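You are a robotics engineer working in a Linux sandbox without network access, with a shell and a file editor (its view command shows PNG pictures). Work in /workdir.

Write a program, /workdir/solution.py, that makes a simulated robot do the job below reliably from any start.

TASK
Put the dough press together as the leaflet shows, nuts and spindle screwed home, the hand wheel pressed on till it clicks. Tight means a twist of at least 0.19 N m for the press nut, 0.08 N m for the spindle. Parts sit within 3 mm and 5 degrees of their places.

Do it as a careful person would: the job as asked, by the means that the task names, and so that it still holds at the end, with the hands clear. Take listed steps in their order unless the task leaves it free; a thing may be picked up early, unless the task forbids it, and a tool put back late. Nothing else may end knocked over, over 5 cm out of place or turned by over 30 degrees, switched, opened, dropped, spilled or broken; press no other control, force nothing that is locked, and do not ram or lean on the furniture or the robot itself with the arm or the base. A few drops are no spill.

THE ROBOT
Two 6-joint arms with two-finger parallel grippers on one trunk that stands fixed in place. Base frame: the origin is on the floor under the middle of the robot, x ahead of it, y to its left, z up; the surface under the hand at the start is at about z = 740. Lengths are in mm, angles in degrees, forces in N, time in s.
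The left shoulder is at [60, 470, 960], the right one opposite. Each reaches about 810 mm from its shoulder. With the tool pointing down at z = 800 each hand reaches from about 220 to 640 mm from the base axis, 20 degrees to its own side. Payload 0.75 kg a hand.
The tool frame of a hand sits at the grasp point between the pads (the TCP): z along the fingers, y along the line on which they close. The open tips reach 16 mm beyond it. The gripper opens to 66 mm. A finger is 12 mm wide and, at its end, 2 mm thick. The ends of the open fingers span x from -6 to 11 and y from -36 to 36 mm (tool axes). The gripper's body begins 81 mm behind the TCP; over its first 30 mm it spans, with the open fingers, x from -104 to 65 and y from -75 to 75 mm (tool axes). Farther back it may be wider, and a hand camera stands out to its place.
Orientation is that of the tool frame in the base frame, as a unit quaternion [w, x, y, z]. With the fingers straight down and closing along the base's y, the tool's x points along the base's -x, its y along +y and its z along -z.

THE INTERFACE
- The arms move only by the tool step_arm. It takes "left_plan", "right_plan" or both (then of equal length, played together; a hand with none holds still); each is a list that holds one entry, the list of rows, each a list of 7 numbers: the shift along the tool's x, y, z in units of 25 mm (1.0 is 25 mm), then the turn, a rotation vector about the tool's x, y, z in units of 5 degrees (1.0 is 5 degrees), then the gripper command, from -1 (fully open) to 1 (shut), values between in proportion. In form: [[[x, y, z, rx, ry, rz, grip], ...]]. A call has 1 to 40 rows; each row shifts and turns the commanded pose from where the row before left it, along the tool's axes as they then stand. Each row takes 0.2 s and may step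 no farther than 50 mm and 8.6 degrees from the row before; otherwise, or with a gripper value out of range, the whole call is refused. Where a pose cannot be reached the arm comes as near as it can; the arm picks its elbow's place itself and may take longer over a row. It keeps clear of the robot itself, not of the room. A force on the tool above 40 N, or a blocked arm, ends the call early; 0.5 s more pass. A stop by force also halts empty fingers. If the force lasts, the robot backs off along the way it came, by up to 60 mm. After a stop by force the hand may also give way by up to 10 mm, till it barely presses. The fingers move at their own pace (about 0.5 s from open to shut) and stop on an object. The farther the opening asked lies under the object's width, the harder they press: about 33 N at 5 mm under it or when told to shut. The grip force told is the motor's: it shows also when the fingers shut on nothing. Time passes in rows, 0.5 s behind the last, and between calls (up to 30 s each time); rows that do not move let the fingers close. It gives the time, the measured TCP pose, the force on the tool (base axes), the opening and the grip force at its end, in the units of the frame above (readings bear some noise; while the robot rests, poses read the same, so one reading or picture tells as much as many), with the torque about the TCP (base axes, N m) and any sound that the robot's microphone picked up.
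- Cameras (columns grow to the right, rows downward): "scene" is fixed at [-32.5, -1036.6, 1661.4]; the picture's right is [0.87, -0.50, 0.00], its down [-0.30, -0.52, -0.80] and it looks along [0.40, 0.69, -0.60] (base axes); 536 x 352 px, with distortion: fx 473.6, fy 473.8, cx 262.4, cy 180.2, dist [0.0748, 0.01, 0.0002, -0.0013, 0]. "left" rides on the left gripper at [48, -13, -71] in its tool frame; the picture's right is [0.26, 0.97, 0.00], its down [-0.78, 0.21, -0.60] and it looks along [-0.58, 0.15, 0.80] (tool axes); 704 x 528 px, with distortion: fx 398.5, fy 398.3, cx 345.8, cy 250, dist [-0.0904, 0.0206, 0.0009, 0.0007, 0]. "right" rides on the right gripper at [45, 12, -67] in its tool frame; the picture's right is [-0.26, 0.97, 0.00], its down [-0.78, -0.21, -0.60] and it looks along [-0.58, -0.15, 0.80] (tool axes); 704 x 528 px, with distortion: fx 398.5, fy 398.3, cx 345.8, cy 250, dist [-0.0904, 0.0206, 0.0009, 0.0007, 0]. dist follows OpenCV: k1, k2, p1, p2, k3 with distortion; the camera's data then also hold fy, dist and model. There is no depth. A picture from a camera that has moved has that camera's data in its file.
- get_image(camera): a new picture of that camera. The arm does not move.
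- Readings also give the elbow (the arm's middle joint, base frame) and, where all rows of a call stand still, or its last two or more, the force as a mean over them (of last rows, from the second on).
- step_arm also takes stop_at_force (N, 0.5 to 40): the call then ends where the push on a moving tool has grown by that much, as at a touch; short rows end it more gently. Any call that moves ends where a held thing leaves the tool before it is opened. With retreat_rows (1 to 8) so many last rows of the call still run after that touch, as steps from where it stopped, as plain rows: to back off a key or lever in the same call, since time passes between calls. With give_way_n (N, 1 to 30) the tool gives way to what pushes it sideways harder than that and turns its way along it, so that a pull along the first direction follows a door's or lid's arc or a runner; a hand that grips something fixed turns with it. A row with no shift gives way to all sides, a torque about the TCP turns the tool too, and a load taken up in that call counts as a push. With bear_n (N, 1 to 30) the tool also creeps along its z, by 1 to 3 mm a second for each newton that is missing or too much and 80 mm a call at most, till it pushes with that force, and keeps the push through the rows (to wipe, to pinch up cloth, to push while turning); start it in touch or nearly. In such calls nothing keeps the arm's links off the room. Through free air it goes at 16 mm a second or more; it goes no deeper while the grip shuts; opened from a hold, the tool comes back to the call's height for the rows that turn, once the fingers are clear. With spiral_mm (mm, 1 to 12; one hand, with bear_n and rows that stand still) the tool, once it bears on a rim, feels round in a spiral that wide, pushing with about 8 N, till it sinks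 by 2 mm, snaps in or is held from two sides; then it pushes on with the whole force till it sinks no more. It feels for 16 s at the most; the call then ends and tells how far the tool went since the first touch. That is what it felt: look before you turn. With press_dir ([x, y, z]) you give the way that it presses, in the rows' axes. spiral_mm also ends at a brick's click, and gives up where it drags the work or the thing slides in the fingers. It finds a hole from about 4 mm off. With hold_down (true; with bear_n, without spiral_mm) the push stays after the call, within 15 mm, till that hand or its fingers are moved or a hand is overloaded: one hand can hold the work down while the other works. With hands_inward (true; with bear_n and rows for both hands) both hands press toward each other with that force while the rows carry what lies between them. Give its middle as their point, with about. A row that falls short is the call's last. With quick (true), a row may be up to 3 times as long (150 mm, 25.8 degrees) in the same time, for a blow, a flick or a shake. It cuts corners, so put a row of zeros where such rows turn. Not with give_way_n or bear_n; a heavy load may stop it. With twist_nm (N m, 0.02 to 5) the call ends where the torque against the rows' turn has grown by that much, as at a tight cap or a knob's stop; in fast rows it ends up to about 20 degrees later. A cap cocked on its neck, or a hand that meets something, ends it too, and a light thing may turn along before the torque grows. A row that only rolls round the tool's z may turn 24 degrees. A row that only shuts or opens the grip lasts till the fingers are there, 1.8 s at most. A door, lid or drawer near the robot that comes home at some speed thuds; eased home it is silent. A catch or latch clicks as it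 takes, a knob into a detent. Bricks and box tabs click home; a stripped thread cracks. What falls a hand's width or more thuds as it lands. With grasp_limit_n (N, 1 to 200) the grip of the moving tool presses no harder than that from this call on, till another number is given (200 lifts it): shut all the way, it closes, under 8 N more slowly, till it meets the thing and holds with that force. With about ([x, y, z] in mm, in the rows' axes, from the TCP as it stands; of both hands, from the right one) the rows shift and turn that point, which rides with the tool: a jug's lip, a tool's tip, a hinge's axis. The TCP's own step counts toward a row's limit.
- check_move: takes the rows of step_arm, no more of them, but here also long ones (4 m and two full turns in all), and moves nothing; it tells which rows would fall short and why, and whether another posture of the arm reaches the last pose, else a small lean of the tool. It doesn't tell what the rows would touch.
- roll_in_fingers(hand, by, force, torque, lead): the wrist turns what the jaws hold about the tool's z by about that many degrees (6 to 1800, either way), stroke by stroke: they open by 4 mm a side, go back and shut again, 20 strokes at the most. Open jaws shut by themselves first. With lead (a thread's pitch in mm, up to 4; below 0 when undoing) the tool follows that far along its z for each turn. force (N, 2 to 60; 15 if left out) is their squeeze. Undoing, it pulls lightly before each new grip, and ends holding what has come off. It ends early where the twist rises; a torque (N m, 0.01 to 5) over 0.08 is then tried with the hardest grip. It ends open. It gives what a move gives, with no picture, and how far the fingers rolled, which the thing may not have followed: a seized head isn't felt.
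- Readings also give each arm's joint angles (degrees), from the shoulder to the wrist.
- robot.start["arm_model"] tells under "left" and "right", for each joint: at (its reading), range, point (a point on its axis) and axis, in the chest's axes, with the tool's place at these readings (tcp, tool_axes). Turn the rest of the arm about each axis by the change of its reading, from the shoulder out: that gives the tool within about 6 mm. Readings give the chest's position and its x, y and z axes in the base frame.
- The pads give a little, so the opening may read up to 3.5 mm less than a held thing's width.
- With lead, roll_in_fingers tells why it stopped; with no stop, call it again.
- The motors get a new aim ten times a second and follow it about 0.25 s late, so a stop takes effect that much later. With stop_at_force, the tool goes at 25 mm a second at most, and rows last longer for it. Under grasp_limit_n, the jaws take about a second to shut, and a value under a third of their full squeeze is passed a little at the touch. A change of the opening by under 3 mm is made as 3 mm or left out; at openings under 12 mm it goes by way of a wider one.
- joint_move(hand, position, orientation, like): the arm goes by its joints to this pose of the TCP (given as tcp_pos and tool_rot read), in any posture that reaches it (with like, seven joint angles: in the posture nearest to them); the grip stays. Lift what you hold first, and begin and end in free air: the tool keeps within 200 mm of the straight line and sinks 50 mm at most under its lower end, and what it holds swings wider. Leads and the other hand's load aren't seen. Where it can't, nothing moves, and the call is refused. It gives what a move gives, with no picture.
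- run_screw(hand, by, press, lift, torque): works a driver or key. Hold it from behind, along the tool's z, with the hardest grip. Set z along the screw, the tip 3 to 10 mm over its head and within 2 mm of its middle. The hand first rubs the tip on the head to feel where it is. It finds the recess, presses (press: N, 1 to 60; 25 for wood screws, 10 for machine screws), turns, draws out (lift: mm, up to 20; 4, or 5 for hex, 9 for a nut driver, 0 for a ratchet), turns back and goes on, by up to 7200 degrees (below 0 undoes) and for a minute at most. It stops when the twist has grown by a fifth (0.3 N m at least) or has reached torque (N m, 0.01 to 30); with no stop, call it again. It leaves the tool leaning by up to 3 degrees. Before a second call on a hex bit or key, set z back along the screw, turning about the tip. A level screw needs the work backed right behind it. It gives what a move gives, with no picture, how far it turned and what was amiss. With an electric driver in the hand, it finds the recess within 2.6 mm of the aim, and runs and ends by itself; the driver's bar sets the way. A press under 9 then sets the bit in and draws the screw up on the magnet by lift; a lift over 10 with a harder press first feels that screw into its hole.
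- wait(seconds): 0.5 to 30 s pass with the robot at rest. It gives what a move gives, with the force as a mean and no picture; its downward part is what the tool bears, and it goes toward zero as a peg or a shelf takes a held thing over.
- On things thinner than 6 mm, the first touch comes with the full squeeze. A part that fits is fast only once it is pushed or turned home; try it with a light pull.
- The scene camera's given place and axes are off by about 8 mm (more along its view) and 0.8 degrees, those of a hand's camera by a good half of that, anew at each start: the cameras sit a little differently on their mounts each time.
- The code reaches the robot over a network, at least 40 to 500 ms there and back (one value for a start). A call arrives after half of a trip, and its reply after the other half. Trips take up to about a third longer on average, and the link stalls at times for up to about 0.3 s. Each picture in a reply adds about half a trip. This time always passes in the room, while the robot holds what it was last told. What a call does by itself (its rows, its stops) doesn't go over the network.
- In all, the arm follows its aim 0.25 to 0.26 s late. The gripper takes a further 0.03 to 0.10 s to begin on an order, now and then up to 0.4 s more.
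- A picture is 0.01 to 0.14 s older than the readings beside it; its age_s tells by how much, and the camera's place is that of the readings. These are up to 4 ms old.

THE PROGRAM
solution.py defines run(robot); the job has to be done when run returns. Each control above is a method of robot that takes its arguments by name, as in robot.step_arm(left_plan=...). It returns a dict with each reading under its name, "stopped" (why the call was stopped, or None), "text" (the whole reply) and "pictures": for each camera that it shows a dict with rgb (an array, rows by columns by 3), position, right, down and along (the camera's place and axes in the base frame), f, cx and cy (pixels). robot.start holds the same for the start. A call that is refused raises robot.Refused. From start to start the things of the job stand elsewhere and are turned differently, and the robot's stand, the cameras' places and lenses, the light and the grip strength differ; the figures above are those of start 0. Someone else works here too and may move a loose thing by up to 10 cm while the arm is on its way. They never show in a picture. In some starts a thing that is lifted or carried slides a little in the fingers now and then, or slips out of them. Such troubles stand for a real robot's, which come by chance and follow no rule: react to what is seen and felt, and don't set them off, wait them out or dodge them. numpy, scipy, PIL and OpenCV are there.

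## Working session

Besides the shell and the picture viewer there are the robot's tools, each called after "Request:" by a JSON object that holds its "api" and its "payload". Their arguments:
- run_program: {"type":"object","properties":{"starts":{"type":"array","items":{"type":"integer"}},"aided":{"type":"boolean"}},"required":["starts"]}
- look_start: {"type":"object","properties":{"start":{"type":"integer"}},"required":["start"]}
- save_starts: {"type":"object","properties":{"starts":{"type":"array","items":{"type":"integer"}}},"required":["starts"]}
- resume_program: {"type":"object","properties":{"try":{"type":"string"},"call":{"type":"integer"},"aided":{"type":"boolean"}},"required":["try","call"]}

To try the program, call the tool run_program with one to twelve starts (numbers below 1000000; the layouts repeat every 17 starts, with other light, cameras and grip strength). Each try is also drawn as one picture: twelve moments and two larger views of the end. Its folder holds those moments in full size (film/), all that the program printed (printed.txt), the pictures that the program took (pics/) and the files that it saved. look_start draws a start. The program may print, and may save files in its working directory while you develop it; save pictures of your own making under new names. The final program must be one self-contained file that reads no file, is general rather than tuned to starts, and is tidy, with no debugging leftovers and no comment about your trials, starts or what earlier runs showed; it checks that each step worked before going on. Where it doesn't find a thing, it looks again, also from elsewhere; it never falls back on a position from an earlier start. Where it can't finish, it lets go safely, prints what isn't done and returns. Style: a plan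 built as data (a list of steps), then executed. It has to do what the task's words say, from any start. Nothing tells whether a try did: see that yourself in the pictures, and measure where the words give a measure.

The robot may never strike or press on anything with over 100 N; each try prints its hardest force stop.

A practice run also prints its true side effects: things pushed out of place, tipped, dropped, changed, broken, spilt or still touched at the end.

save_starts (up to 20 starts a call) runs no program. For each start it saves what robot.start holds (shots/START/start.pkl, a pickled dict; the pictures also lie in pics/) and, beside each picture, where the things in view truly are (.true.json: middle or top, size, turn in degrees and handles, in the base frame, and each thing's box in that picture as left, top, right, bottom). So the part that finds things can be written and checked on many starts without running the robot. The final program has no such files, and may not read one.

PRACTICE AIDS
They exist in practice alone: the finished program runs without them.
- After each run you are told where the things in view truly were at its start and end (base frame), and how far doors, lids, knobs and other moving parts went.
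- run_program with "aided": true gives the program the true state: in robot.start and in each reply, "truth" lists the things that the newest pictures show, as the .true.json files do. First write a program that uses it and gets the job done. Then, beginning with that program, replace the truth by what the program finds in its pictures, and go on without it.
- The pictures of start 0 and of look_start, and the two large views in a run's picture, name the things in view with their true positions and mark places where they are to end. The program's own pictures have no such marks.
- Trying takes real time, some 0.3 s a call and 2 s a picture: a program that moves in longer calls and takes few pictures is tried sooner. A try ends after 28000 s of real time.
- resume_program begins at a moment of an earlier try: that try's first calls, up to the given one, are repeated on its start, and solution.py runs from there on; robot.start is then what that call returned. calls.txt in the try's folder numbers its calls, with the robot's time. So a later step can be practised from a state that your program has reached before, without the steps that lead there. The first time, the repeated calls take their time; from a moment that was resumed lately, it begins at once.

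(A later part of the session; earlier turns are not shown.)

```bash
cd /workdir; cat src/10_math.py src/20_shapes.py
```

```text
"""Puts the dough press together as its leaflet shows.

Lengths are in mm and angles in degrees; poses are 4 x 4 matrices.  Things are found by fitting their
edges in the hand cameras' pictures, and the same fits teach the program how far each arm's readings are off.
"""
from collections import namedtuple

import cv2
import numpy as np

cv2.setNumThreads(1)
norm = np.linalg.norm


# ---------------------------------------------------------------- poses

def turn(axis, angle):
    """Rotation about the x (0), y (1) or z (2) axis; angle may be an array."""
    c, s = np.cos(np.radians(angle)), np.sin(np.radians(angle))
    i, j = (axis + 1) % 3, (axis + 2) % 3
    R = np.zeros(np.shape(angle) + (3, 3))
    R[..., axis, axis], R[..., i, i], R[..., j, j], R[..., i, j], R[..., j, i] = 1, c, c, -s, s
    return R


def Rx(angle):
    return turn(0, angle)


def Ry(angle):
    return turn(1, angle)


def Rz(angle):
    return turn(2, angle)


def frame(R=np.eye(3), p=(0, 0, 0)):
    T = np.zeros(np.broadcast_shapes(np.shape(R)[:-2], np.shape(p)[:-1]) + (4, 4))
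    T[..., :3, :3], T[..., :3, 3], T[..., 3, 3] = R, p, 1
    return T


def shift(x=0, y=0, z=0):
    return frame(p=(x, y, z))


def inv(T):
    R = np.swapaxes(T[..., :3, :3], -1, -2)
    return frame(R, -(R @ T[..., :3, 3:])[..., 0])


def apply(T, P):
    if T.ndim == 2:
        return np.asarray(P, float) @ T[:3, :3].T + T[:3, 3]
    return np.asarray(P, float) @ np.swapaxes(T[..., :3, :3], -1, -2) + T[..., None, :3, 3]


def nudge(x):
    """The pose made of the shift x[:3] and the rotation vector x[3:]."""
    return frame(cv2.Rodrigues(np.radians(np.asarray(x[3:], float)))[0], x[:3])


def rotvec(R):
    v = np.array([R[2, 1] - R[1, 2], R[0, 2] - R[2, 0], R[1, 0] - R[0, 1]]) / 2
    angle = np.arctan2(norm(v), (np.trace(R) - 1) / 2)
    if angle > 3:
        return np.degrees(cv2.Rodrigues(np.ascontiguousarray(R))[0][:, 0])
    return np.degrees(v / np.sinc(angle / np.pi))


def between(A, B):
    """The nudge that leads from pose A to pose B, in A's axes."""
    D = inv(A) @ B
    return np.r_[D[:3, 3], rotvec(D[:3, :3])]


def heading(v):
    v = np.asarray(v, float)
    return np.degrees(np.arctan2(v[..., 1], v[..., 0]))


def wrap(angle, period=360):
    return (angle + period / 2) % period - period / 2


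def lean(T):
    return np.degrees(np.arccos(np.clip(T[..., 2, 2], -1, 1)))


def from_quaternion(q):
    v = np.asarray(q[1:], float)
    return cv2.Rodrigues(2 * np.arctan2(norm(v), q[0]) * v / max(norm(v), 1e-12))[0]


def to_quaternion(R):
    v = np.radians(rotvec(R))
    return [float(np.cos(norm(v) / 2))] + (v / 2 * np.sinc(norm(v) / 2 / np.pi)).tolist()


# ---------------------------------------------------------------- the arms' geometry

TABLE, TRAY_FLOOR = 740.0, 744.0
SIDE = {'left': 1, 'right': -1}
SHOULDER = {hand: np.array([60, 470 * side, 960.0]) for hand, side in SIDE.items()}
UPPER_ARM, FOREARM, HAND = np.array([59.55, 0, 300]), 300.0, 199.7
JOINT_MIN = np.array([-170, -98, 27, -120, 14, -171])
JOINT_MAX = np.array([170, 66, 168, 120, 122, 171])
DOWN = np.diag([-1.0, 1, -1])


def forward(hand, q, elbow=False):
    """The tool's pose at the joint angles q (one set or many)."""
    q, s = np.asarray(q, float), -SIDE[hand]
    waist = Rz(s * q[..., 0])
    middle = SHOULDER[hand] + waist @ Ry(q[..., 1]) @ UPPER_ARM
    fore = waist @ Ry(q[..., 1] + q[..., 2])
    R = fore @ Rz(s * q[..., 3]) @ Ry(q[..., 4]) @ Rz(s * q[..., 5])
    T = frame(R, middle + fore[..., 2] * FOREARM + R[..., 2] * HAND)
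    return (T, middle) if elbow else T


def inverse(hand, T):
    """The joint angles for one tool pose or many; beyond reach they are those of the stretched arm."""
    s, upper = -SIDE[hand], norm(UPPER_ARM)
    bend = np.degrees(np.arctan2(UPPER_ARM[0], UPPER_ARM[2]))
    w = T[..., :3, 3] - T[..., :3, 2] * HAND - SHOULDER[hand]
    d = np.maximum(norm(w, axis=-1), 10)
    at_shoulder = np.degrees(np.arccos(np.clip((upper ** 2 + d * d - FOREARM ** 2) / (2 * upper * d), -1, 1)))
    at_elbow = np.degrees(np.arccos(np.clip((d * d - upper ** 2 - FOREARM ** 2) / (2 * upper * FOREARM), -1, 1)))
    q1 = np.degrees(np.arctan2(np.hypot(w[..., 0], w[..., 1]), w[..., 2])) - at_shoulder - bend
    q2 = at_elbow + bend
    M = np.swapaxes(Rz(heading(w)) @ Ry(q1 + q2), -1, -2) @ T[..., :3, :3]
    roll = heading(np.stack([-M[..., 2, 0], M[..., 2, 1]], -1))
    return np.stack([s * heading(w), q1, q2, s * heading(M[..., :2, 2]), lean(M), s * roll], -1)


def slack(q):
    """How many degrees the joints have left to their nearest limit."""
    return np.minimum(q - JOINT_MIN, JOINT_MAX - q).min(-1)


def pointing(hand, p, pitch=0, roll=0):
    """A tool pose at p that leans outward from the hand's shoulder by pitch."""
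    p = np.asarray(p, float)
    return frame(Rz(heading(p - SHOULDER[hand])) @ Ry(-np.asarray(pitch, float)) @ DOWN @ Rz(roll), p)


# ---------------------------------------------------------------- shapes

class Tube:
    """An upright tube.  edges tells which of its lines show: T and B its outer top and bottom,
    t and b the inner ones, S its sides."""

    def __init__(self, r, z0, z1, edges, hole=0, at=(0, 0), count=48):
        self.r, self.z0, self.z1, self.edges, self.hole, self.count = r, z0, z1, edges, hole, count
        self.at = np.array(at, float)

    def lines(self):
        a = (np.arange(self.count) + 0.5) * 2 * np.pi / self.count
        out, along = np.c_[np.cos(a), np.sin(a), 0 * a], np.c_[-np.sin(a), np.cos(a), 0 * a]
        for key, r, z in (('T', self.r, self.z1), ('B', self.r, self.z0), ('t', self.hole, self.z1),
                          ('b', self.hole, self.z0)):
            if key in self.edges:
                yield out * r + [*self.at, z], along * r * 2 * np.pi / self.count

    def sides(self, eye):
        if 'S' in self.edges:
            d, n = eye[:2] - self.at, int(np.clip((self.z1 - self.z0) / 2.5, 3, 24))
            step = np.tile([0, 0, (self.z1 - self.z0) / n], (n, 1))
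            for side in (-1, 1):
                a = np.arctan2(d[1], d[0]) + side * np.arccos(self.r / max(np.hypot(*d), self.r))
                foot = [self.at[0] + self.r * np.cos(a), self.at[1] + self.r * np.sin(a), self.z0]
                yield foot + step * (np.arange(n) + 0.5)[:, None], step

    def crossed(self, P, D, grow):
        """What share of the stretches from P to P + D lies in the solid."""
        za, zb = (self.z0 - grow - P[:, 2]) / D[:, 2], (self.z1 + grow - P[:, 2]) / D[:, 2]
        lo, hi = np.maximum(np.minimum(za, zb), 0), np.minimum(np.maximum(za, zb), 1)
        o = P[:, :2] - self.at
        a, b, c = (D[:, :2] ** 2).sum(1), (o * D[:, :2]).sum(1), (o * o).sum(1)

        def within(r):
            root = np.sqrt(np.maximum(b * b - a * (c - r * r), 0))
            return np.maximum(np.minimum(hi, (root - b) / a) - np.maximum(lo, (-root - b) / a), 0)
        return within(self.r + grow) - (within(self.hole - grow) if self.hole else 0)

    def distance(self, P):
        r = np.hypot(P[..., 0] - self.at[0], P[..., 1] - self.at[1])
        across = np.maximum(r - self.r, self.hole - r) if self.hole else r - self.r
        return combine(across, np.maximum(self.z0 - P[..., 2], P[..., 2] - self.z1))


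class Star(Tube):
    """A tube with eight lobes that reach from r out to tips."""

    def __init__(self, r, tips, z0, z1):
        super().__init__(r, z0, z1, '', count=64)
        self.tips = tips

    def lines(self):
        a = np.arange(self.count + 1) * 2 * np.pi / self.count
        r = self.tips - (self.tips - self.r) * np.sin(np.clip((abs(wrap(a, np.pi / 4)) * 8 / np.pi - 0.2) / 0.8, 0, 1) * np.pi / 2)
        for z in (self.z0, self.z1):
            P = np.c_[r * np.cos(a), r * np.sin(a), 0 * a + z]
            yield (P[1:] + P[:-1]) / 2, P[1:] - P[:-1]

    def distance(self, P):
        return combine(np.hypot(P[..., 0], P[..., 1]) - self.tips, np.maximum(self.z0 - P[..., 2], P[..., 2] - self.z1))


class Box:
    """An upright box.  edges: T and B its top and bottom lines along the axes in along, S its upright ones."""

    def __init__(self, lo, hi, edges='', along=(0, 1), step=5, trim=1):
        self.lo, self.hi = np.minimum(lo, hi).astype(float), np.maximum(lo, hi).astype(float)
        self.edges, self.along, self.step, self.trim = edges, along, step, trim

    def lines(self):
        for axis in (*self.along, 2):
            u, v = [k for k in range(3) if k != axis]
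            length = self.hi[axis] - self.lo[axis] - 2 * self.trim
            n = max(3, int(length / self.step))
            step = np.tile(np.eye(3)[axis] * length / n, (n, 1))
            for a in (self.lo, self.hi):
                for b, key in ((self.lo, 'B'), (self.hi, 'T')):
                    if (key if axis < 2 else 'S') in self.edges:
                        first = np.zeros(3)
                        first[[axis, u, v]] = self.lo[axis] + self.trim, a[u], b[v]
                        yield first + step * (np.arange(n) + 0.5)[:, None], step

    def sides(self, eye):
        return ()

    def crossed(self, P, D, grow):
        a, b = (self.lo - grow - P) / D, (self.hi + grow - P) / D
        return np.maximum(np.minimum(np.maximum(a, b).min(1), 1) - np.maximum(np.minimum(a, b).max(1), 0), 0)

    def distance(self, P):
        d = np.maximum(self.lo - P, P - self.hi)
        return combine(combine(d[..., 0], d[..., 1]), d[..., 2])


def combine(a, b):
    """The signed distance to what two slabs share, from the signed distances to each."""
    return np.hypot(np.maximum(a, 0), np.maximum(b, 0)) + np.minimum(np.maximum(a, b), 0)


class Shape:
    """Solids in one frame whose origin is the middle of the thing's foot."""

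    def __init__(self, radius, height, *solids):
        self.radius, self.height, self.solids = radius, height, solids
        self.lines = [line for solid in solids for line in solid.lines()]

    def outline(self, eye):
        """Points on the edges that may show from the eye, and the stretch of edge that each stands for."""
        lines = self.lines + [line for solid in self.solids for line in solid.sides(eye)]
        return np.vstack([line[0] for line in lines]), np.vstack([line[1] for line in lines])

    def hides(self, P, eye, grow):
        D = eye - P
        D[abs(D) < 1e-6] = 1e-6
        return sum(solid.crossed(P, D, grow) for solid in self.solids) > 1e-5

    def distance(self, P):
        return np.min([solid.distance(P) for solid in self.solids], 0)


PLATE, POST_X, POST_Y, POST_TOP, STUD_TOP, RING_Y = 11.8, 50.1, 30.5, 142.3, 166.0, -41.8
LEDGE, DIE_BODY, DIE_TOP, YOKE_BAR, YOKE_TOP = 54.8, 11.0, 16.0, 11.5, 19.7
COLLAR_FOOT, COLLAR_TOP, SPINDLE_TOP = 26.3, 40.0, 54.0


def stand_shape():
    solids = [Box((-75, -80, 0), (75, 80, PLATE), 'TB', step=6, trim=9),
              Tube(31.1, PLATE, 17.6, 'TtBb', 26.6, (0, RING_Y)),
              Tube(33.2, LEDGE, 58.8, 'Ttb', 26.55, (0, POST_Y)), Tube(33.2, 48.9, LEDGE, 'Btb', 19.8, (0, POST_Y))]
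    for s in (-1, 1):
        solids += [Tube(7, PLATE, POST_TOP, 'TSB', at=(s * POST_X, POST_Y), count=16),
                   Tube(2.9, POST_TOP, STUD_TOP, 'TS', at=(s * POST_X, POST_Y), count=8),
                   Box((s * 32, POST_Y - 7.4, 48.9), (s * POST_X, POST_Y + 7.4, LEDGE), 'TB', (0,), 3, 2.7)]
    return Shape(110, STUD_TOP, *solids)


def tray_shape():
    return Shape(188, 14, Box((-140, -125, 0), (140, 125, 4), 'B', step=8, trim=14),
                 *[Box((-140, s * 121, 4), (140, s * 125, 14), 'T', (0,), 8, 14) for s in (-1, 1)],
                 *[Box((s * 136, -125, 4), (s * 140, 125, 14), 'T', (1,), 8, 14) for s in (-1, 1)])


STAND, TRAY = stand_shape(), tray_shape()
DIE = Shape(26, DIE_TOP, Tube(26, 0, DIE_BODY, 'TBS'), Tube(21.6, DIE_BODY, 14.5, 'TB'), Tube(20, 14.5, DIE_TOP, 'T'))
BARREL = Shape(25.5, 58, Tube(25.5, 0, 58, 'TBStb', 21.7))
PISTON = Shape(21.5, 64, Tube(21.5, 0, 10, 'TBS'), Tube(8, 10, 62.7, 'S'), Tube(7, 62.7, 64, 'T', count=24))
YOKE = Shape(64, YOKE_TOP, Box((-63, -13, 0), (63, 13, YOKE_BAR), 'TBS', step=3),
             Tube(12, YOKE_BAR, YOKE_TOP, 'TBt', 6.4, count=32),
             *[Tube(3.5, YOKE_BAR - 0.1, YOKE_BAR, 'T', at=(s * POST_X, 0), count=12) for s in (-1, 1)])
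NUT = Shape(13, 14.5, Tube(12.7, 0, 14.5, 'TBStb', 3.25, count=32))
SPINDLE = Shape(11, SPINDLE_TOP, Tube(11, COLLAR_FOOT, COLLAR_TOP, 'TBS', count=32), Tube(5.8, 0, COLLAR_FOOT, 'BS', count=16),
                Tube(5.2, COLLAR_TOP, 52, 'S'), Tube(4.3, 52, SPINDLE_TOP, 'T', count=16))
WHEEL = Shape(26, 16, Star(22.2, 26.2, 0, 13), Tube(15, 13, 13.1, 'T', count=32), Tube(12, 13, 16, 'T', count=32))
SOCKET = Shape(13, 20, Tube(12, 0, 20, 'TBSt', 6.6, count=32))

# A finger's sections, in the tool's frame: z, x from and to, y from and to (beyond the opening).
FINGER = np.array([(15.5, -1.1, 8.6, 0, 2), (0, -6.5, 11.6, 0, 8.5), (-20, -13.5, 15.8, 2, 17), (-40, -21, 22, 4, 24),
                   (-55, -26, 26, 5, 26), (-70, -20, 20, 5, 26)])
FULL_OPENING = 66.0


def hand_balls(hand, opening):
    """Balls (x, y, z, radius) in the tool's frame that stand for the fingers, the gripper and the wrist."""
    balls = []
    for z in (15, 11, 5, -3, -14, -28, -44, -60):
        x0, x1, y0, y1 = (np.interp(-z, -FINGER[:, 0], FINGER[:, k]) for k in range(1, 5))
        r = (y1 - y0) / 2
        for x in np.linspace(x0 + 0.6 * r, x1 - 0.6 * r, 3):
            balls += [(x, side * (opening / 2 + y0 + r), z, r) for side in (-1, 1)]
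    balls += [(-2, y, -88, 21) for y in np.linspace(-60, 60, 7)]
    camera = -13 * SIDE[hand]
    return np.array(balls + [(52, camera, -80, 17), (32, camera / 2, -87, 11), (-16, 0, -100, 28), (-58, 0, -125, 25),
                             (-91, 0, -117, 30), (0, 0, -125, 36), (0, 0, -160, 40), (0, 0, -200, 40)])
```

```bash
cd /workdir; cat src/30_view.py src/40_arm.py dev/dbg.py dev/e7.py
```

```text
# ---------------------------------------------------------------- pictures

Edges = namedtuple('Edges', 'points pixels normals weights')
Match = namedtuple('Match', 'pose quality seen information pull')


def sample(image, pixels):
    where = pixels.reshape(len(pixels), -1, 2).astype(np.float32)
    found = cv2.remap(image, where, None, cv2.INTER_LINEAR, borderMode=cv2.BORDER_REPLICATE)
    return found.reshape(*pixels.shape[:-1], -1)


class View:
    """One picture with its lens.  Poses that go in and out of its methods are in the camera's frame."""

    def __init__(self, picture):
        self.rgb = np.ascontiguousarray(picture['rgb'])
        self.size = np.array(self.rgb.shape[1::-1])
        self.focus = np.array([picture['f'], picture.get('fy', picture['f'])])
        self.middle = np.array([picture['cx'], picture['cy']])
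        self.lens = [float(k) for k in picture.get('dist', np.zeros(5))]
        u, _, v = np.linalg.svd(np.c_[picture['right'], picture['down'], picture['along']])
        self.told = frame(u @ v, picture['position'])
        self.tone = cv2.GaussianBlur(np.log(self.rgb.astype(np.float32) + 20), (0, 0), 0.7)
        self.free = np.ones(self.rgb.shape[:2], bool)
        self.far, self.near = None, {}

    def project(self, P):
        depth = np.maximum(P[..., 2], 1e-3)
        x, y = P[..., 0] / depth, P[..., 1] / depth
        k1, k2, p1, p2, k3 = self.lens
        r2 = np.minimum(x * x + y * y, 3)
        gain = 1 + r2 * (k1 + r2 * (k2 + r2 * k3)) + 2 * (p1 * y + p2 * x)
        return np.stack([x * gain + p2 * r2, y * gain + p1 * r2], -1) * self.focus + self.middle

    def cells(self, pixels):
        """Row and column of each pixel, and whether the picture shows the room there."""
        at = np.clip(pixels + 0.5, 0, self.size - 1).astype(np.int32)
        return at[..., 1], at[..., 0], self.free[at[..., 1], at[..., 0]]

    def mask_fingers(self, tool, opening):
        mask = np.ones(self.free.shape, np.uint8)
        mask[4:-4, 4:-4] = 0
        for side in (-1, 1):
            corners = [(x, side * (opening / 2 + y), s[0]) for s in FINGER[:5] for x in s[1:3] for y in s[3:]]
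            P = apply(tool, corners)
            P[:, 2] = np.maximum(P[:, 2], 8)
            cv2.fillConvexPoly(mask, cv2.convexHull(self.project(P).astype(np.int32)), 1)
        self.free = cv2.dilate(mask, np.ones((5, 5))) == 0

    def edges(self, shape, T, others=()):
        """Where the shape's edges would show at the pose T, with others (shape, pose) in the way."""
        eye = inv(T)[:3, 3]
        points, steps = shape.outline(eye)
        P = apply(T, points)
        pixels = self.project(P)
        ok = (P[:, 2] > 15) & self.cells(pixels)[2]
        ok[ok] = ~shape.hides(points[ok], eye, -0.15)
        for other, pose in others:
            back = inv(pose)
            ok[ok] = ~other.hides(apply(back, P[ok]), back[:3, 3], -0.15)
        along = self.project(apply(T, points[ok] + 0.1 * steps[ok])) - pixels[ok]
        length = np.maximum(norm(along, axis=1), 1e-9)
        return Edges(points[ok], pixels[ok], np.c_[along[:, 1], -along[:, 0]] / length[:, None], np.minimum(length * 2.5, 1))

    def crossings(self, pixels, normals, reach):
        """How far along each normal the likeliest edge lies, and how strong it is."""
        s = np.arange(-reach - 1.5, reach + 1.6, 0.5)
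        line = pixels[:, None] + s[:, None] * normals[:, None]
        beside = np.c_[-normals[:, 1], normals[:, 0]][:, None]
        profile = sum(sample(self.tone, line + k * beside) for k in (-1.5, 0, 1.5)) / 3
        slope = np.sqrt(((profile[:, 2:] - profile[:, :-2]) ** 2).mean(2))
        before, here, after, s = slope[:, :-2], slope[:, 1:-1], slope[:, 2:], s[2:-2]
        score = ((here >= before) & (here > after) & (here > 0.012)) * here / (here + 0.06)
        score = score * np.exp(-0.5 * (s / (0.6 * reach + 0.3)) ** 2)
        best = np.arange(len(pixels)), score.argmax(1)
        fine = 0.25 * (before - after)[best] / np.minimum((before - 2 * here + after)[best], -1e-9)
        return np.where(score[best] > 0, s[best[1]] + fine, 0), np.where(score[best] > 0, here[best], 0)

    def fit(self, shape, T, doubt, others=(), reaches=(7, 4, 3, 2, 2), prior=None):
        """Moves the shape from T onto the picture's edges; doubt is the covariance of the prior pose."""
        prior, hold = T if prior is None else prior, np.linalg.inv(doubt)
        for reach in reaches:
            e = self.edges(shape, T, others)
            if len(e.points) < 8:
                return Match(T, 0, 0, np.zeros((6, 6)), np.zeros(6))
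            offset, strength = self.crossings(e.pixels, e.normals, reach)
            aim = e.pixels + offset[:, None] * e.normals
            J = ((self.project(apply(T @ PROBES, e.points)) - e.pixels) * e.normals).sum(2).T / PROBE
            trust = e.weights * strength / (strength + 0.06) / (0.6 + 0.35 * reach) ** 2
            for width in (1, 0.7, 0.5, 0.5, None):
                miss = ((aim - self.project(apply(T, e.points))) * e.normals).sum(1)
                weighted = J.T * trust / (1 + (miss / (width or 0.5) / (0.45 * reach + 0.2)) ** 2)
                if width:
                    T = T @ nudge(np.linalg.solve(weighted @ J + hold, weighted @ miss - hold @ between(prior, T)))
        met = np.minimum(strength / 0.04, 1) * np.exp(-0.5 * (miss / 0.8) ** 2)
        return Match(T, float(met @ e.weights / (e.weights.sum() + 4)), float(e.weights.sum()), weighted @ J, weighted @ miss)

    def closeness(self, width):
        """For eight directions, how near each pixel is to an edge that runs that way."""
        if self.far is None:
            smooth = cv2.GaussianBlur(self.tone, (0, 0), 0.8)
            gx, gy = cv2.Sobel(smooth, cv2.CV_32F, 1, 0) / 8, cv2.Sobel(smooth, cv2.CV_32F, 0, 1) / 8
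            xx, yy, xy = (gx * gx).mean(2), (gy * gy).mean(2), (gx * gy).mean(2)
            angle, size = 0.5 * np.arctan2(2 * xy, xx - yy), np.sqrt(xx + yy) * 2e4
            thin = cv2.Canny((size * np.cos(angle)).astype(np.int16), (size * np.sin(angle)).astype(np.int16),
                             160, 320, L2gradient=True) > 0
            self.far = np.stack([cv2.distanceTransform(
                1 - (thin & self.free & (abs(wrap(angle - k * np.pi / 8, np.pi)) < 0.3)).astype(np.uint8), cv2.DIST_L2, 3)
                for k in range(8)])
        if width not in self.near:
            near = np.exp(-0.5 * (np.minimum(self.far / width, 6)) ** 2)
            self.near = {width: (near - 0.8 * np.stack([cv2.blur(layer, (41, 41)) for layer in near])) * self.free}
        return self.near[width]

    def scan(self, shape, T, moves, width, others=(), most=90):
        """How well the shape's edges meet the picture's after each of the shifts moves from T."""
        e = self.edges(shape, T, others)
        if len(e.points) < 12:
            return np.zeros(len(moves))
        sums = np.cumsum(e.weights)
        some = np.searchsorted(sums, np.linspace(0, sums[-1], most, endpoint=False))
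        way = np.round(heading(e.normals[some]) / 22.5).astype(int) % 8
        rows, columns, free = self.cells(self.project((apply(T, e.points[some]) + moves[:, None]).astype(np.float32)))
        return self.closeness(width)[way, rows, columns].sum(1) / (free.sum(1) + 0.15 * most)


PROBE = 0.01
PROBES = np.stack([nudge(x) for x in PROBE * np.eye(6)])


def spread(*sigmas):
    return np.diag(np.square(np.concatenate([np.atleast_1d(s) for s in sigmas])).astype(float))


def carry(T):
    """Turns a small nudge of a frame into the same motion of the frame that lies at T in it."""
    R, (x, y, z) = T[:3, :3].T, np.radians(T[:3, 3])
    return np.block([[R, R @ np.array([[0, z, -y], [-z, 0, x], [y, -x, 0]])], [np.zeros((3, 3)), R]])


def grid(*axes):
    return np.stack(np.meshgrid(*axes, indexing='ij'), -1).reshape(-1, len(axes))


# ---------------------------------------------------------------- one arm

class Trouble(Exception):
    """A step did not work out."""


class Arm:
    """Moves one arm along joint paths.  The readings are off by self.error: six joint angles, then a nudge of the
    camera on its mount.  Friction leaves each joint behind its command, by self.lag[0] when it last turned
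    backward and by self.lag[1] when it last turned forward; the commands make up for that."""

    def __init__(self, robot, hand):
        self.robot, self.hand, self.error = robot, hand, np.zeros(12)
        self.opening, self.held, self.grasp = FULL_OPENING, None, None
        self.lag = np.array([[0.25, 1.0, 0.45, 0.1, 0.25, 0.2], [-0.2, -0.4, -0.45, -0.3, -0.25, -0.2]])
        self.take(robot.start)
        self.told_mount = inv(forward(hand, self.reading)) @ View(robot.start['pictures'][hand]).told
        self.way, self.command, self.lost = np.zeros(6), self.reading.copy(), True

    def take(self, reply):
        self.reply, self.gap = reply, reply[self.hand + '_finger_gap']
        told = frame(from_quaternion(reply[self.hand + '_tool_rot']), reply[self.hand + '_tcp_pos'])
        self.reading = inverse(self.hand, told)
        return reply

    @property
    def q(self):
        return self.reading + self.error[:6]

    @property
    def pose(self):
        return forward(self.hand, self.q)

    @property
    def mount(self):
        return self.told_mount @ nudge(self.error[6:])

    def camera(self, view, error=None):
        error = self.error if error is None else error
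        return forward(self.hand, view.reading + error[:6]) @ self.told_mount @ nudge(error[6:])

    def picture(self):
        view = View(self.robot.get_image(camera=self.hand)['pictures'][self.hand])
        view.reading = self.reading = inverse(self.hand, view.told @ inv(self.told_mount))
        view.mask_fingers(inv(self.mount), max(self.gap, self.grasp.width if self.held else 0))
        return view

    def behind(self, way):
        return self.lag.mean(0) + way * (self.lag[1] - self.lag[0]) / 2

    @property
    def aim(self):
        """Where the joints would come to rest in free air."""
        return self.command + self.behind(self.way) + self.error[:6]

    def leverage(self, q):
        """How the tool's point moves with each of the first three joints."""
        return (forward(self.hand, q + 0.01 * np.eye(6)[:3])[:, :3, 3] - forward(self.hand, q)[:3, 3]).T / 0.01

    def send(self, commands, **options):
        """Plays one row for each set of joint angles.  False if the arm was stopped."""
        poses = forward(self.hand, np.vstack([self.command, commands]))
        rows, grip = [], float(np.clip(1 - 2 * self.opening / FULL_OPENING, -1, 1))
        for a, b in zip(poses, poses[1:]):
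            step = between(a, b)
            pieces = int(max(norm(step[:3]) / 48, norm(step[3:]) / 8.4)) + 1
            part = nudge(step / pieces)[:3, :3].T
            for k in range(pieces):
                ahead = np.linalg.matrix_power(part, k) @ step[:3]
                rows.append((np.r_[ahead / 25, step[3:] / 5] / pieces).tolist() + [grip])
        for first in range(0, len(rows), 40):
            reply = self.take(self.robot.step_arm(**{self.hand + '_plan': [rows[first:first + 40]]}, **options))
            log('    send', len(rows), reply['t'], 'lag', self.reading - commands[-1], extra(reply))  #dbg
            if reply['stopped'] or 'out of reach' in reply['text']:
                self.forget_command()
                return False
        self.command = np.array(commands[-1])
        return True

    def forget_command(self):
        self.command, self.way, self.lost = self.reading.copy(), np.zeros(6), True

    def regain(self):
        """Gives the arm a command that is known: the pose where it stands."""
        aim = self.reading - self.behind(0)
        T = forward(self.hand, aim)
        try:
            self.take(self.robot.joint_move(hand=self.hand, position=T[:3, 3].tolist(), orientation=to_quaternion(T[:3, :3])))
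            log('    regain', self.reading - aim, extra(self.reply))  #dbg
        except self.robot.Refused:
            log('    regain refused')  #dbg
            return
        self.command, self.way, self.lost = aim, np.zeros(6), False

    def follow(self, path, pace=1.0, free=True, **options):
        """Goes through the joint angles of path, easing in and out; pace 1 is about 200 mm a second."""
        path = np.vstack([self.aim, path])
        poses = forward(self.hand, path)
        turns = lean(inv(poses[:-1]) @ poses[1:]) / 7
        moves = norm(np.diff(poses[:, :3, 3], axis=0), axis=1) / 42
        clock = np.r_[0, np.cumsum(np.max([turns, moves, abs(np.diff(path, axis=0)).max(1) / 7.5], 0) + 1e-9)] / pace
        speed = np.ones(int(clock[-1]) + 2 + min(2, int(clock[-1])))
        speed[0], speed[-2:] = 0.5, (0.5, 0.2)
        commands, last = [], path[0]
        for t in np.cumsum(speed) / speed.sum() * clock[-1]:
            q = np.array([np.interp(t, clock, column) for column in path.T])
            self.way, last = np.clip(self.way + (q - last) / 0.08, -1, 1), q
            commands.append(q - self.error[:6] - self.behind(self.way))
        if not self.send(commands, **options):
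            return False
        if free:
            self.learn_lag()
        return True

    def learn_lag(self):
        miss = np.linalg.solve(self.leverage(self.q), self.pose[:3, 3] - forward(self.hand, self.aim)[:3, 3])
        if abs(miss).max() > 2.5:
            self.lost = True
            return
        share = np.clip(1 + np.outer((-1, 1), self.way[:3]), 0, 1)
        self.lag[:, :3] += share * miss
        short = np.maximum(0.2 - (self.lag[0, :3] - self.lag[1, :3]), 0)
        self.lag[:, :3] += (1 - share) * np.outer((1, -1), short)

    def line(self, T, start=None):
        """Joint angles along the straight way to the pose T."""
        start = forward(self.hand, self.aim) if start is None else start
        step = between(start, T)
        shares = np.linspace(0, 1, int(max(norm(step[:3]) / 10, norm(step[3:]) / 4)) + 2)[1:]
        return np.clip(inverse(self.hand, start @ np.stack([nudge(step * s) for s in shares])), JOINT_MIN - 3, JOINT_MAX + 3)

    def glide(self, T, pace=0.3, **options):
        return self.follow(self.line(T), pace, **options)

    def settle(self, T, within=0.6, tries=4):
        """Edges the tool's point onto that of T."""
        for _ in range(tries):
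            miss = T[:3, 3] - self.pose[:3, 3]
            log('   settle', miss)  #dbg
            if norm(miss * (1, 1, 0.6)) < within:
                break
            turns = np.linalg.solve(self.leverage(self.q), miss)
            turns[abs(turns) * norm(self.leverage(self.q), axis=0) < 0.4 * within] = 0
            self.follow([self.aim + np.r_[0.9 * turns, 0, 0, 0]], 0.1)

    def set_opening(self, opening, **options):
        self.opening = opening
        return self.send([self.command] * 3, **options)


import pickle, time, os, sys
np.set_printoptions(precision=2, suppress=True, linewidth=220)
def log(*a):
    with open('log.txt', 'a') as f: print(*[round(float(x), 2) if isinstance(x, (float, np.floating)) else x for x in a], file=f)
def extra(r): return [l for l in r['text'].split('\n') if l and not l.startswith(('t:', 'left_', 'right_', 'chest', 'left j', 'right j', 'stops so far'))] or ''
def overlay(view, items, sc=1.5):
    im = cv2.resize(view.rgb[:, :, ::-1], None, fx=sc, fy=sc, interpolation=cv2.INTER_CUBIC)
    im = (255 * (im / 255.) ** 0.8).astype(np.uint8)
    cs, _ = cv2.findContours(view.free.astype(np.uint8), cv2.RETR_LIST, cv2.CHAIN_APPROX_SIMPLE)
    cv2.polylines(im, [(c * sc).astype(np.int32) for c in cs], True, (120, 120, 0), 1)
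    for k, (m, T) in enumerate(items):
        e = view.edges(m, T, items[:k] + items[k + 1:])
        for p in (e.pixels + 0.5) * sc - 0.5: cv2.circle(im, tuple((p * 16).round().astype(int).tolist()), 18, [(0, 255, 255), (255, 0, 255), (0, 255, 0), (255, 255, 0), (0, 0, 255)][k % 5], -1, cv2.LINE_AA, 4)
    return im[::-1, ::-1].copy()


def viewpoint(arm, point, distance, pitch, roll, row=-0.22):
    T = pointing(arm.hand, point, pitch, roll)
    sight = arm.mount @ [0, row * distance, distance, 1]
    T[:3, 3] -= T[:3, :3] @ sight[:3]
    return T
def run(robot):
    arms = {h: Arm(robot, h) for h in SIDE}; out = []; known = {t['name']: t for t in robot.start['truth']}
    def shot(a, tag):
        r = robot.get_image(camera=a.hand); p = dict(r['pictures'][a.hand]); p['rgb'] = cv2.imencode('.png', p['rgb'])[1]
        out.append(dict(tag=tag, hand=a.hand, pic=p, gap=a.gap, truth=r['truth'], mount=a.told_mount))
    def go(a, T, pace=1):
        q = np.clip(inverse(a.hand, T), JOINT_MIN, JOINT_MAX); a.follow(np.linspace(a.aim, q, 20)[1:], pace); log(a.hand, T[:3, 3], 'miss', a.pose[:3, 3] - T[:3, 3], 'q', q)
    for h, a in arms.items():
        a.regain(); T = a.pose; T[2, 3] = max(T[2, 3], 1000); a.glide(T, 1)
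        go(a, pointing(h, (400, SIDE[h] * 370, 1050), 50))
        for g in (66, 45, 25): a.set_opening(g); shot(a, 'finger')
        a.opening = 66
    st = np.array(known['press stand']['centre']); st[2] = 790
    for h, a in arms.items():
        s = SIDE[h]
        for p, d, pitch, roll in [((520, 380), 400, 0, 0), ((520, 200), 400, 0, 0), ((330, 130), 380, -15, 0), ((500, 0), 440, 10, 0)]:
            go(a, viewpoint(a, (p[0], s * p[1], 750), d, pitch, roll, -0.12)); shot(a, 'survey')
        for d, pitch, roll in [(300, 10, 0), (300, 10, 60), (350, 32, 0), (300, 10, -60)]:
            T = viewpoint(a, st, d, pitch, roll)
            while slack(inverse(h, T)) < 1 and pitch < 45: pitch += 4; d += 6; T = viewpoint(a, st, d, pitch, roll)
            if slack(inverse(h, T)) < 0: continue
            go(a, T); shot(a, 'stand')
        T = pointing(h, (350, -30, 960), 20 if h == 'left' else 0); go(a, T)
        for d in [(0, 0, -15), (3, 0, -5), (0, -2, 0), (-1.5, 1, -3)]:
            T = shift(*d) @ T; a.glide(T, 0.15); a.settle(T); log('lag', a.lag.ravel(), 'rot', between(T, a.pose)[3:])
        go(a, pointing(h, (330, s * 420, 1030), 0))
    pickle.dump(out, open('log.pkl', 'wb'))
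```

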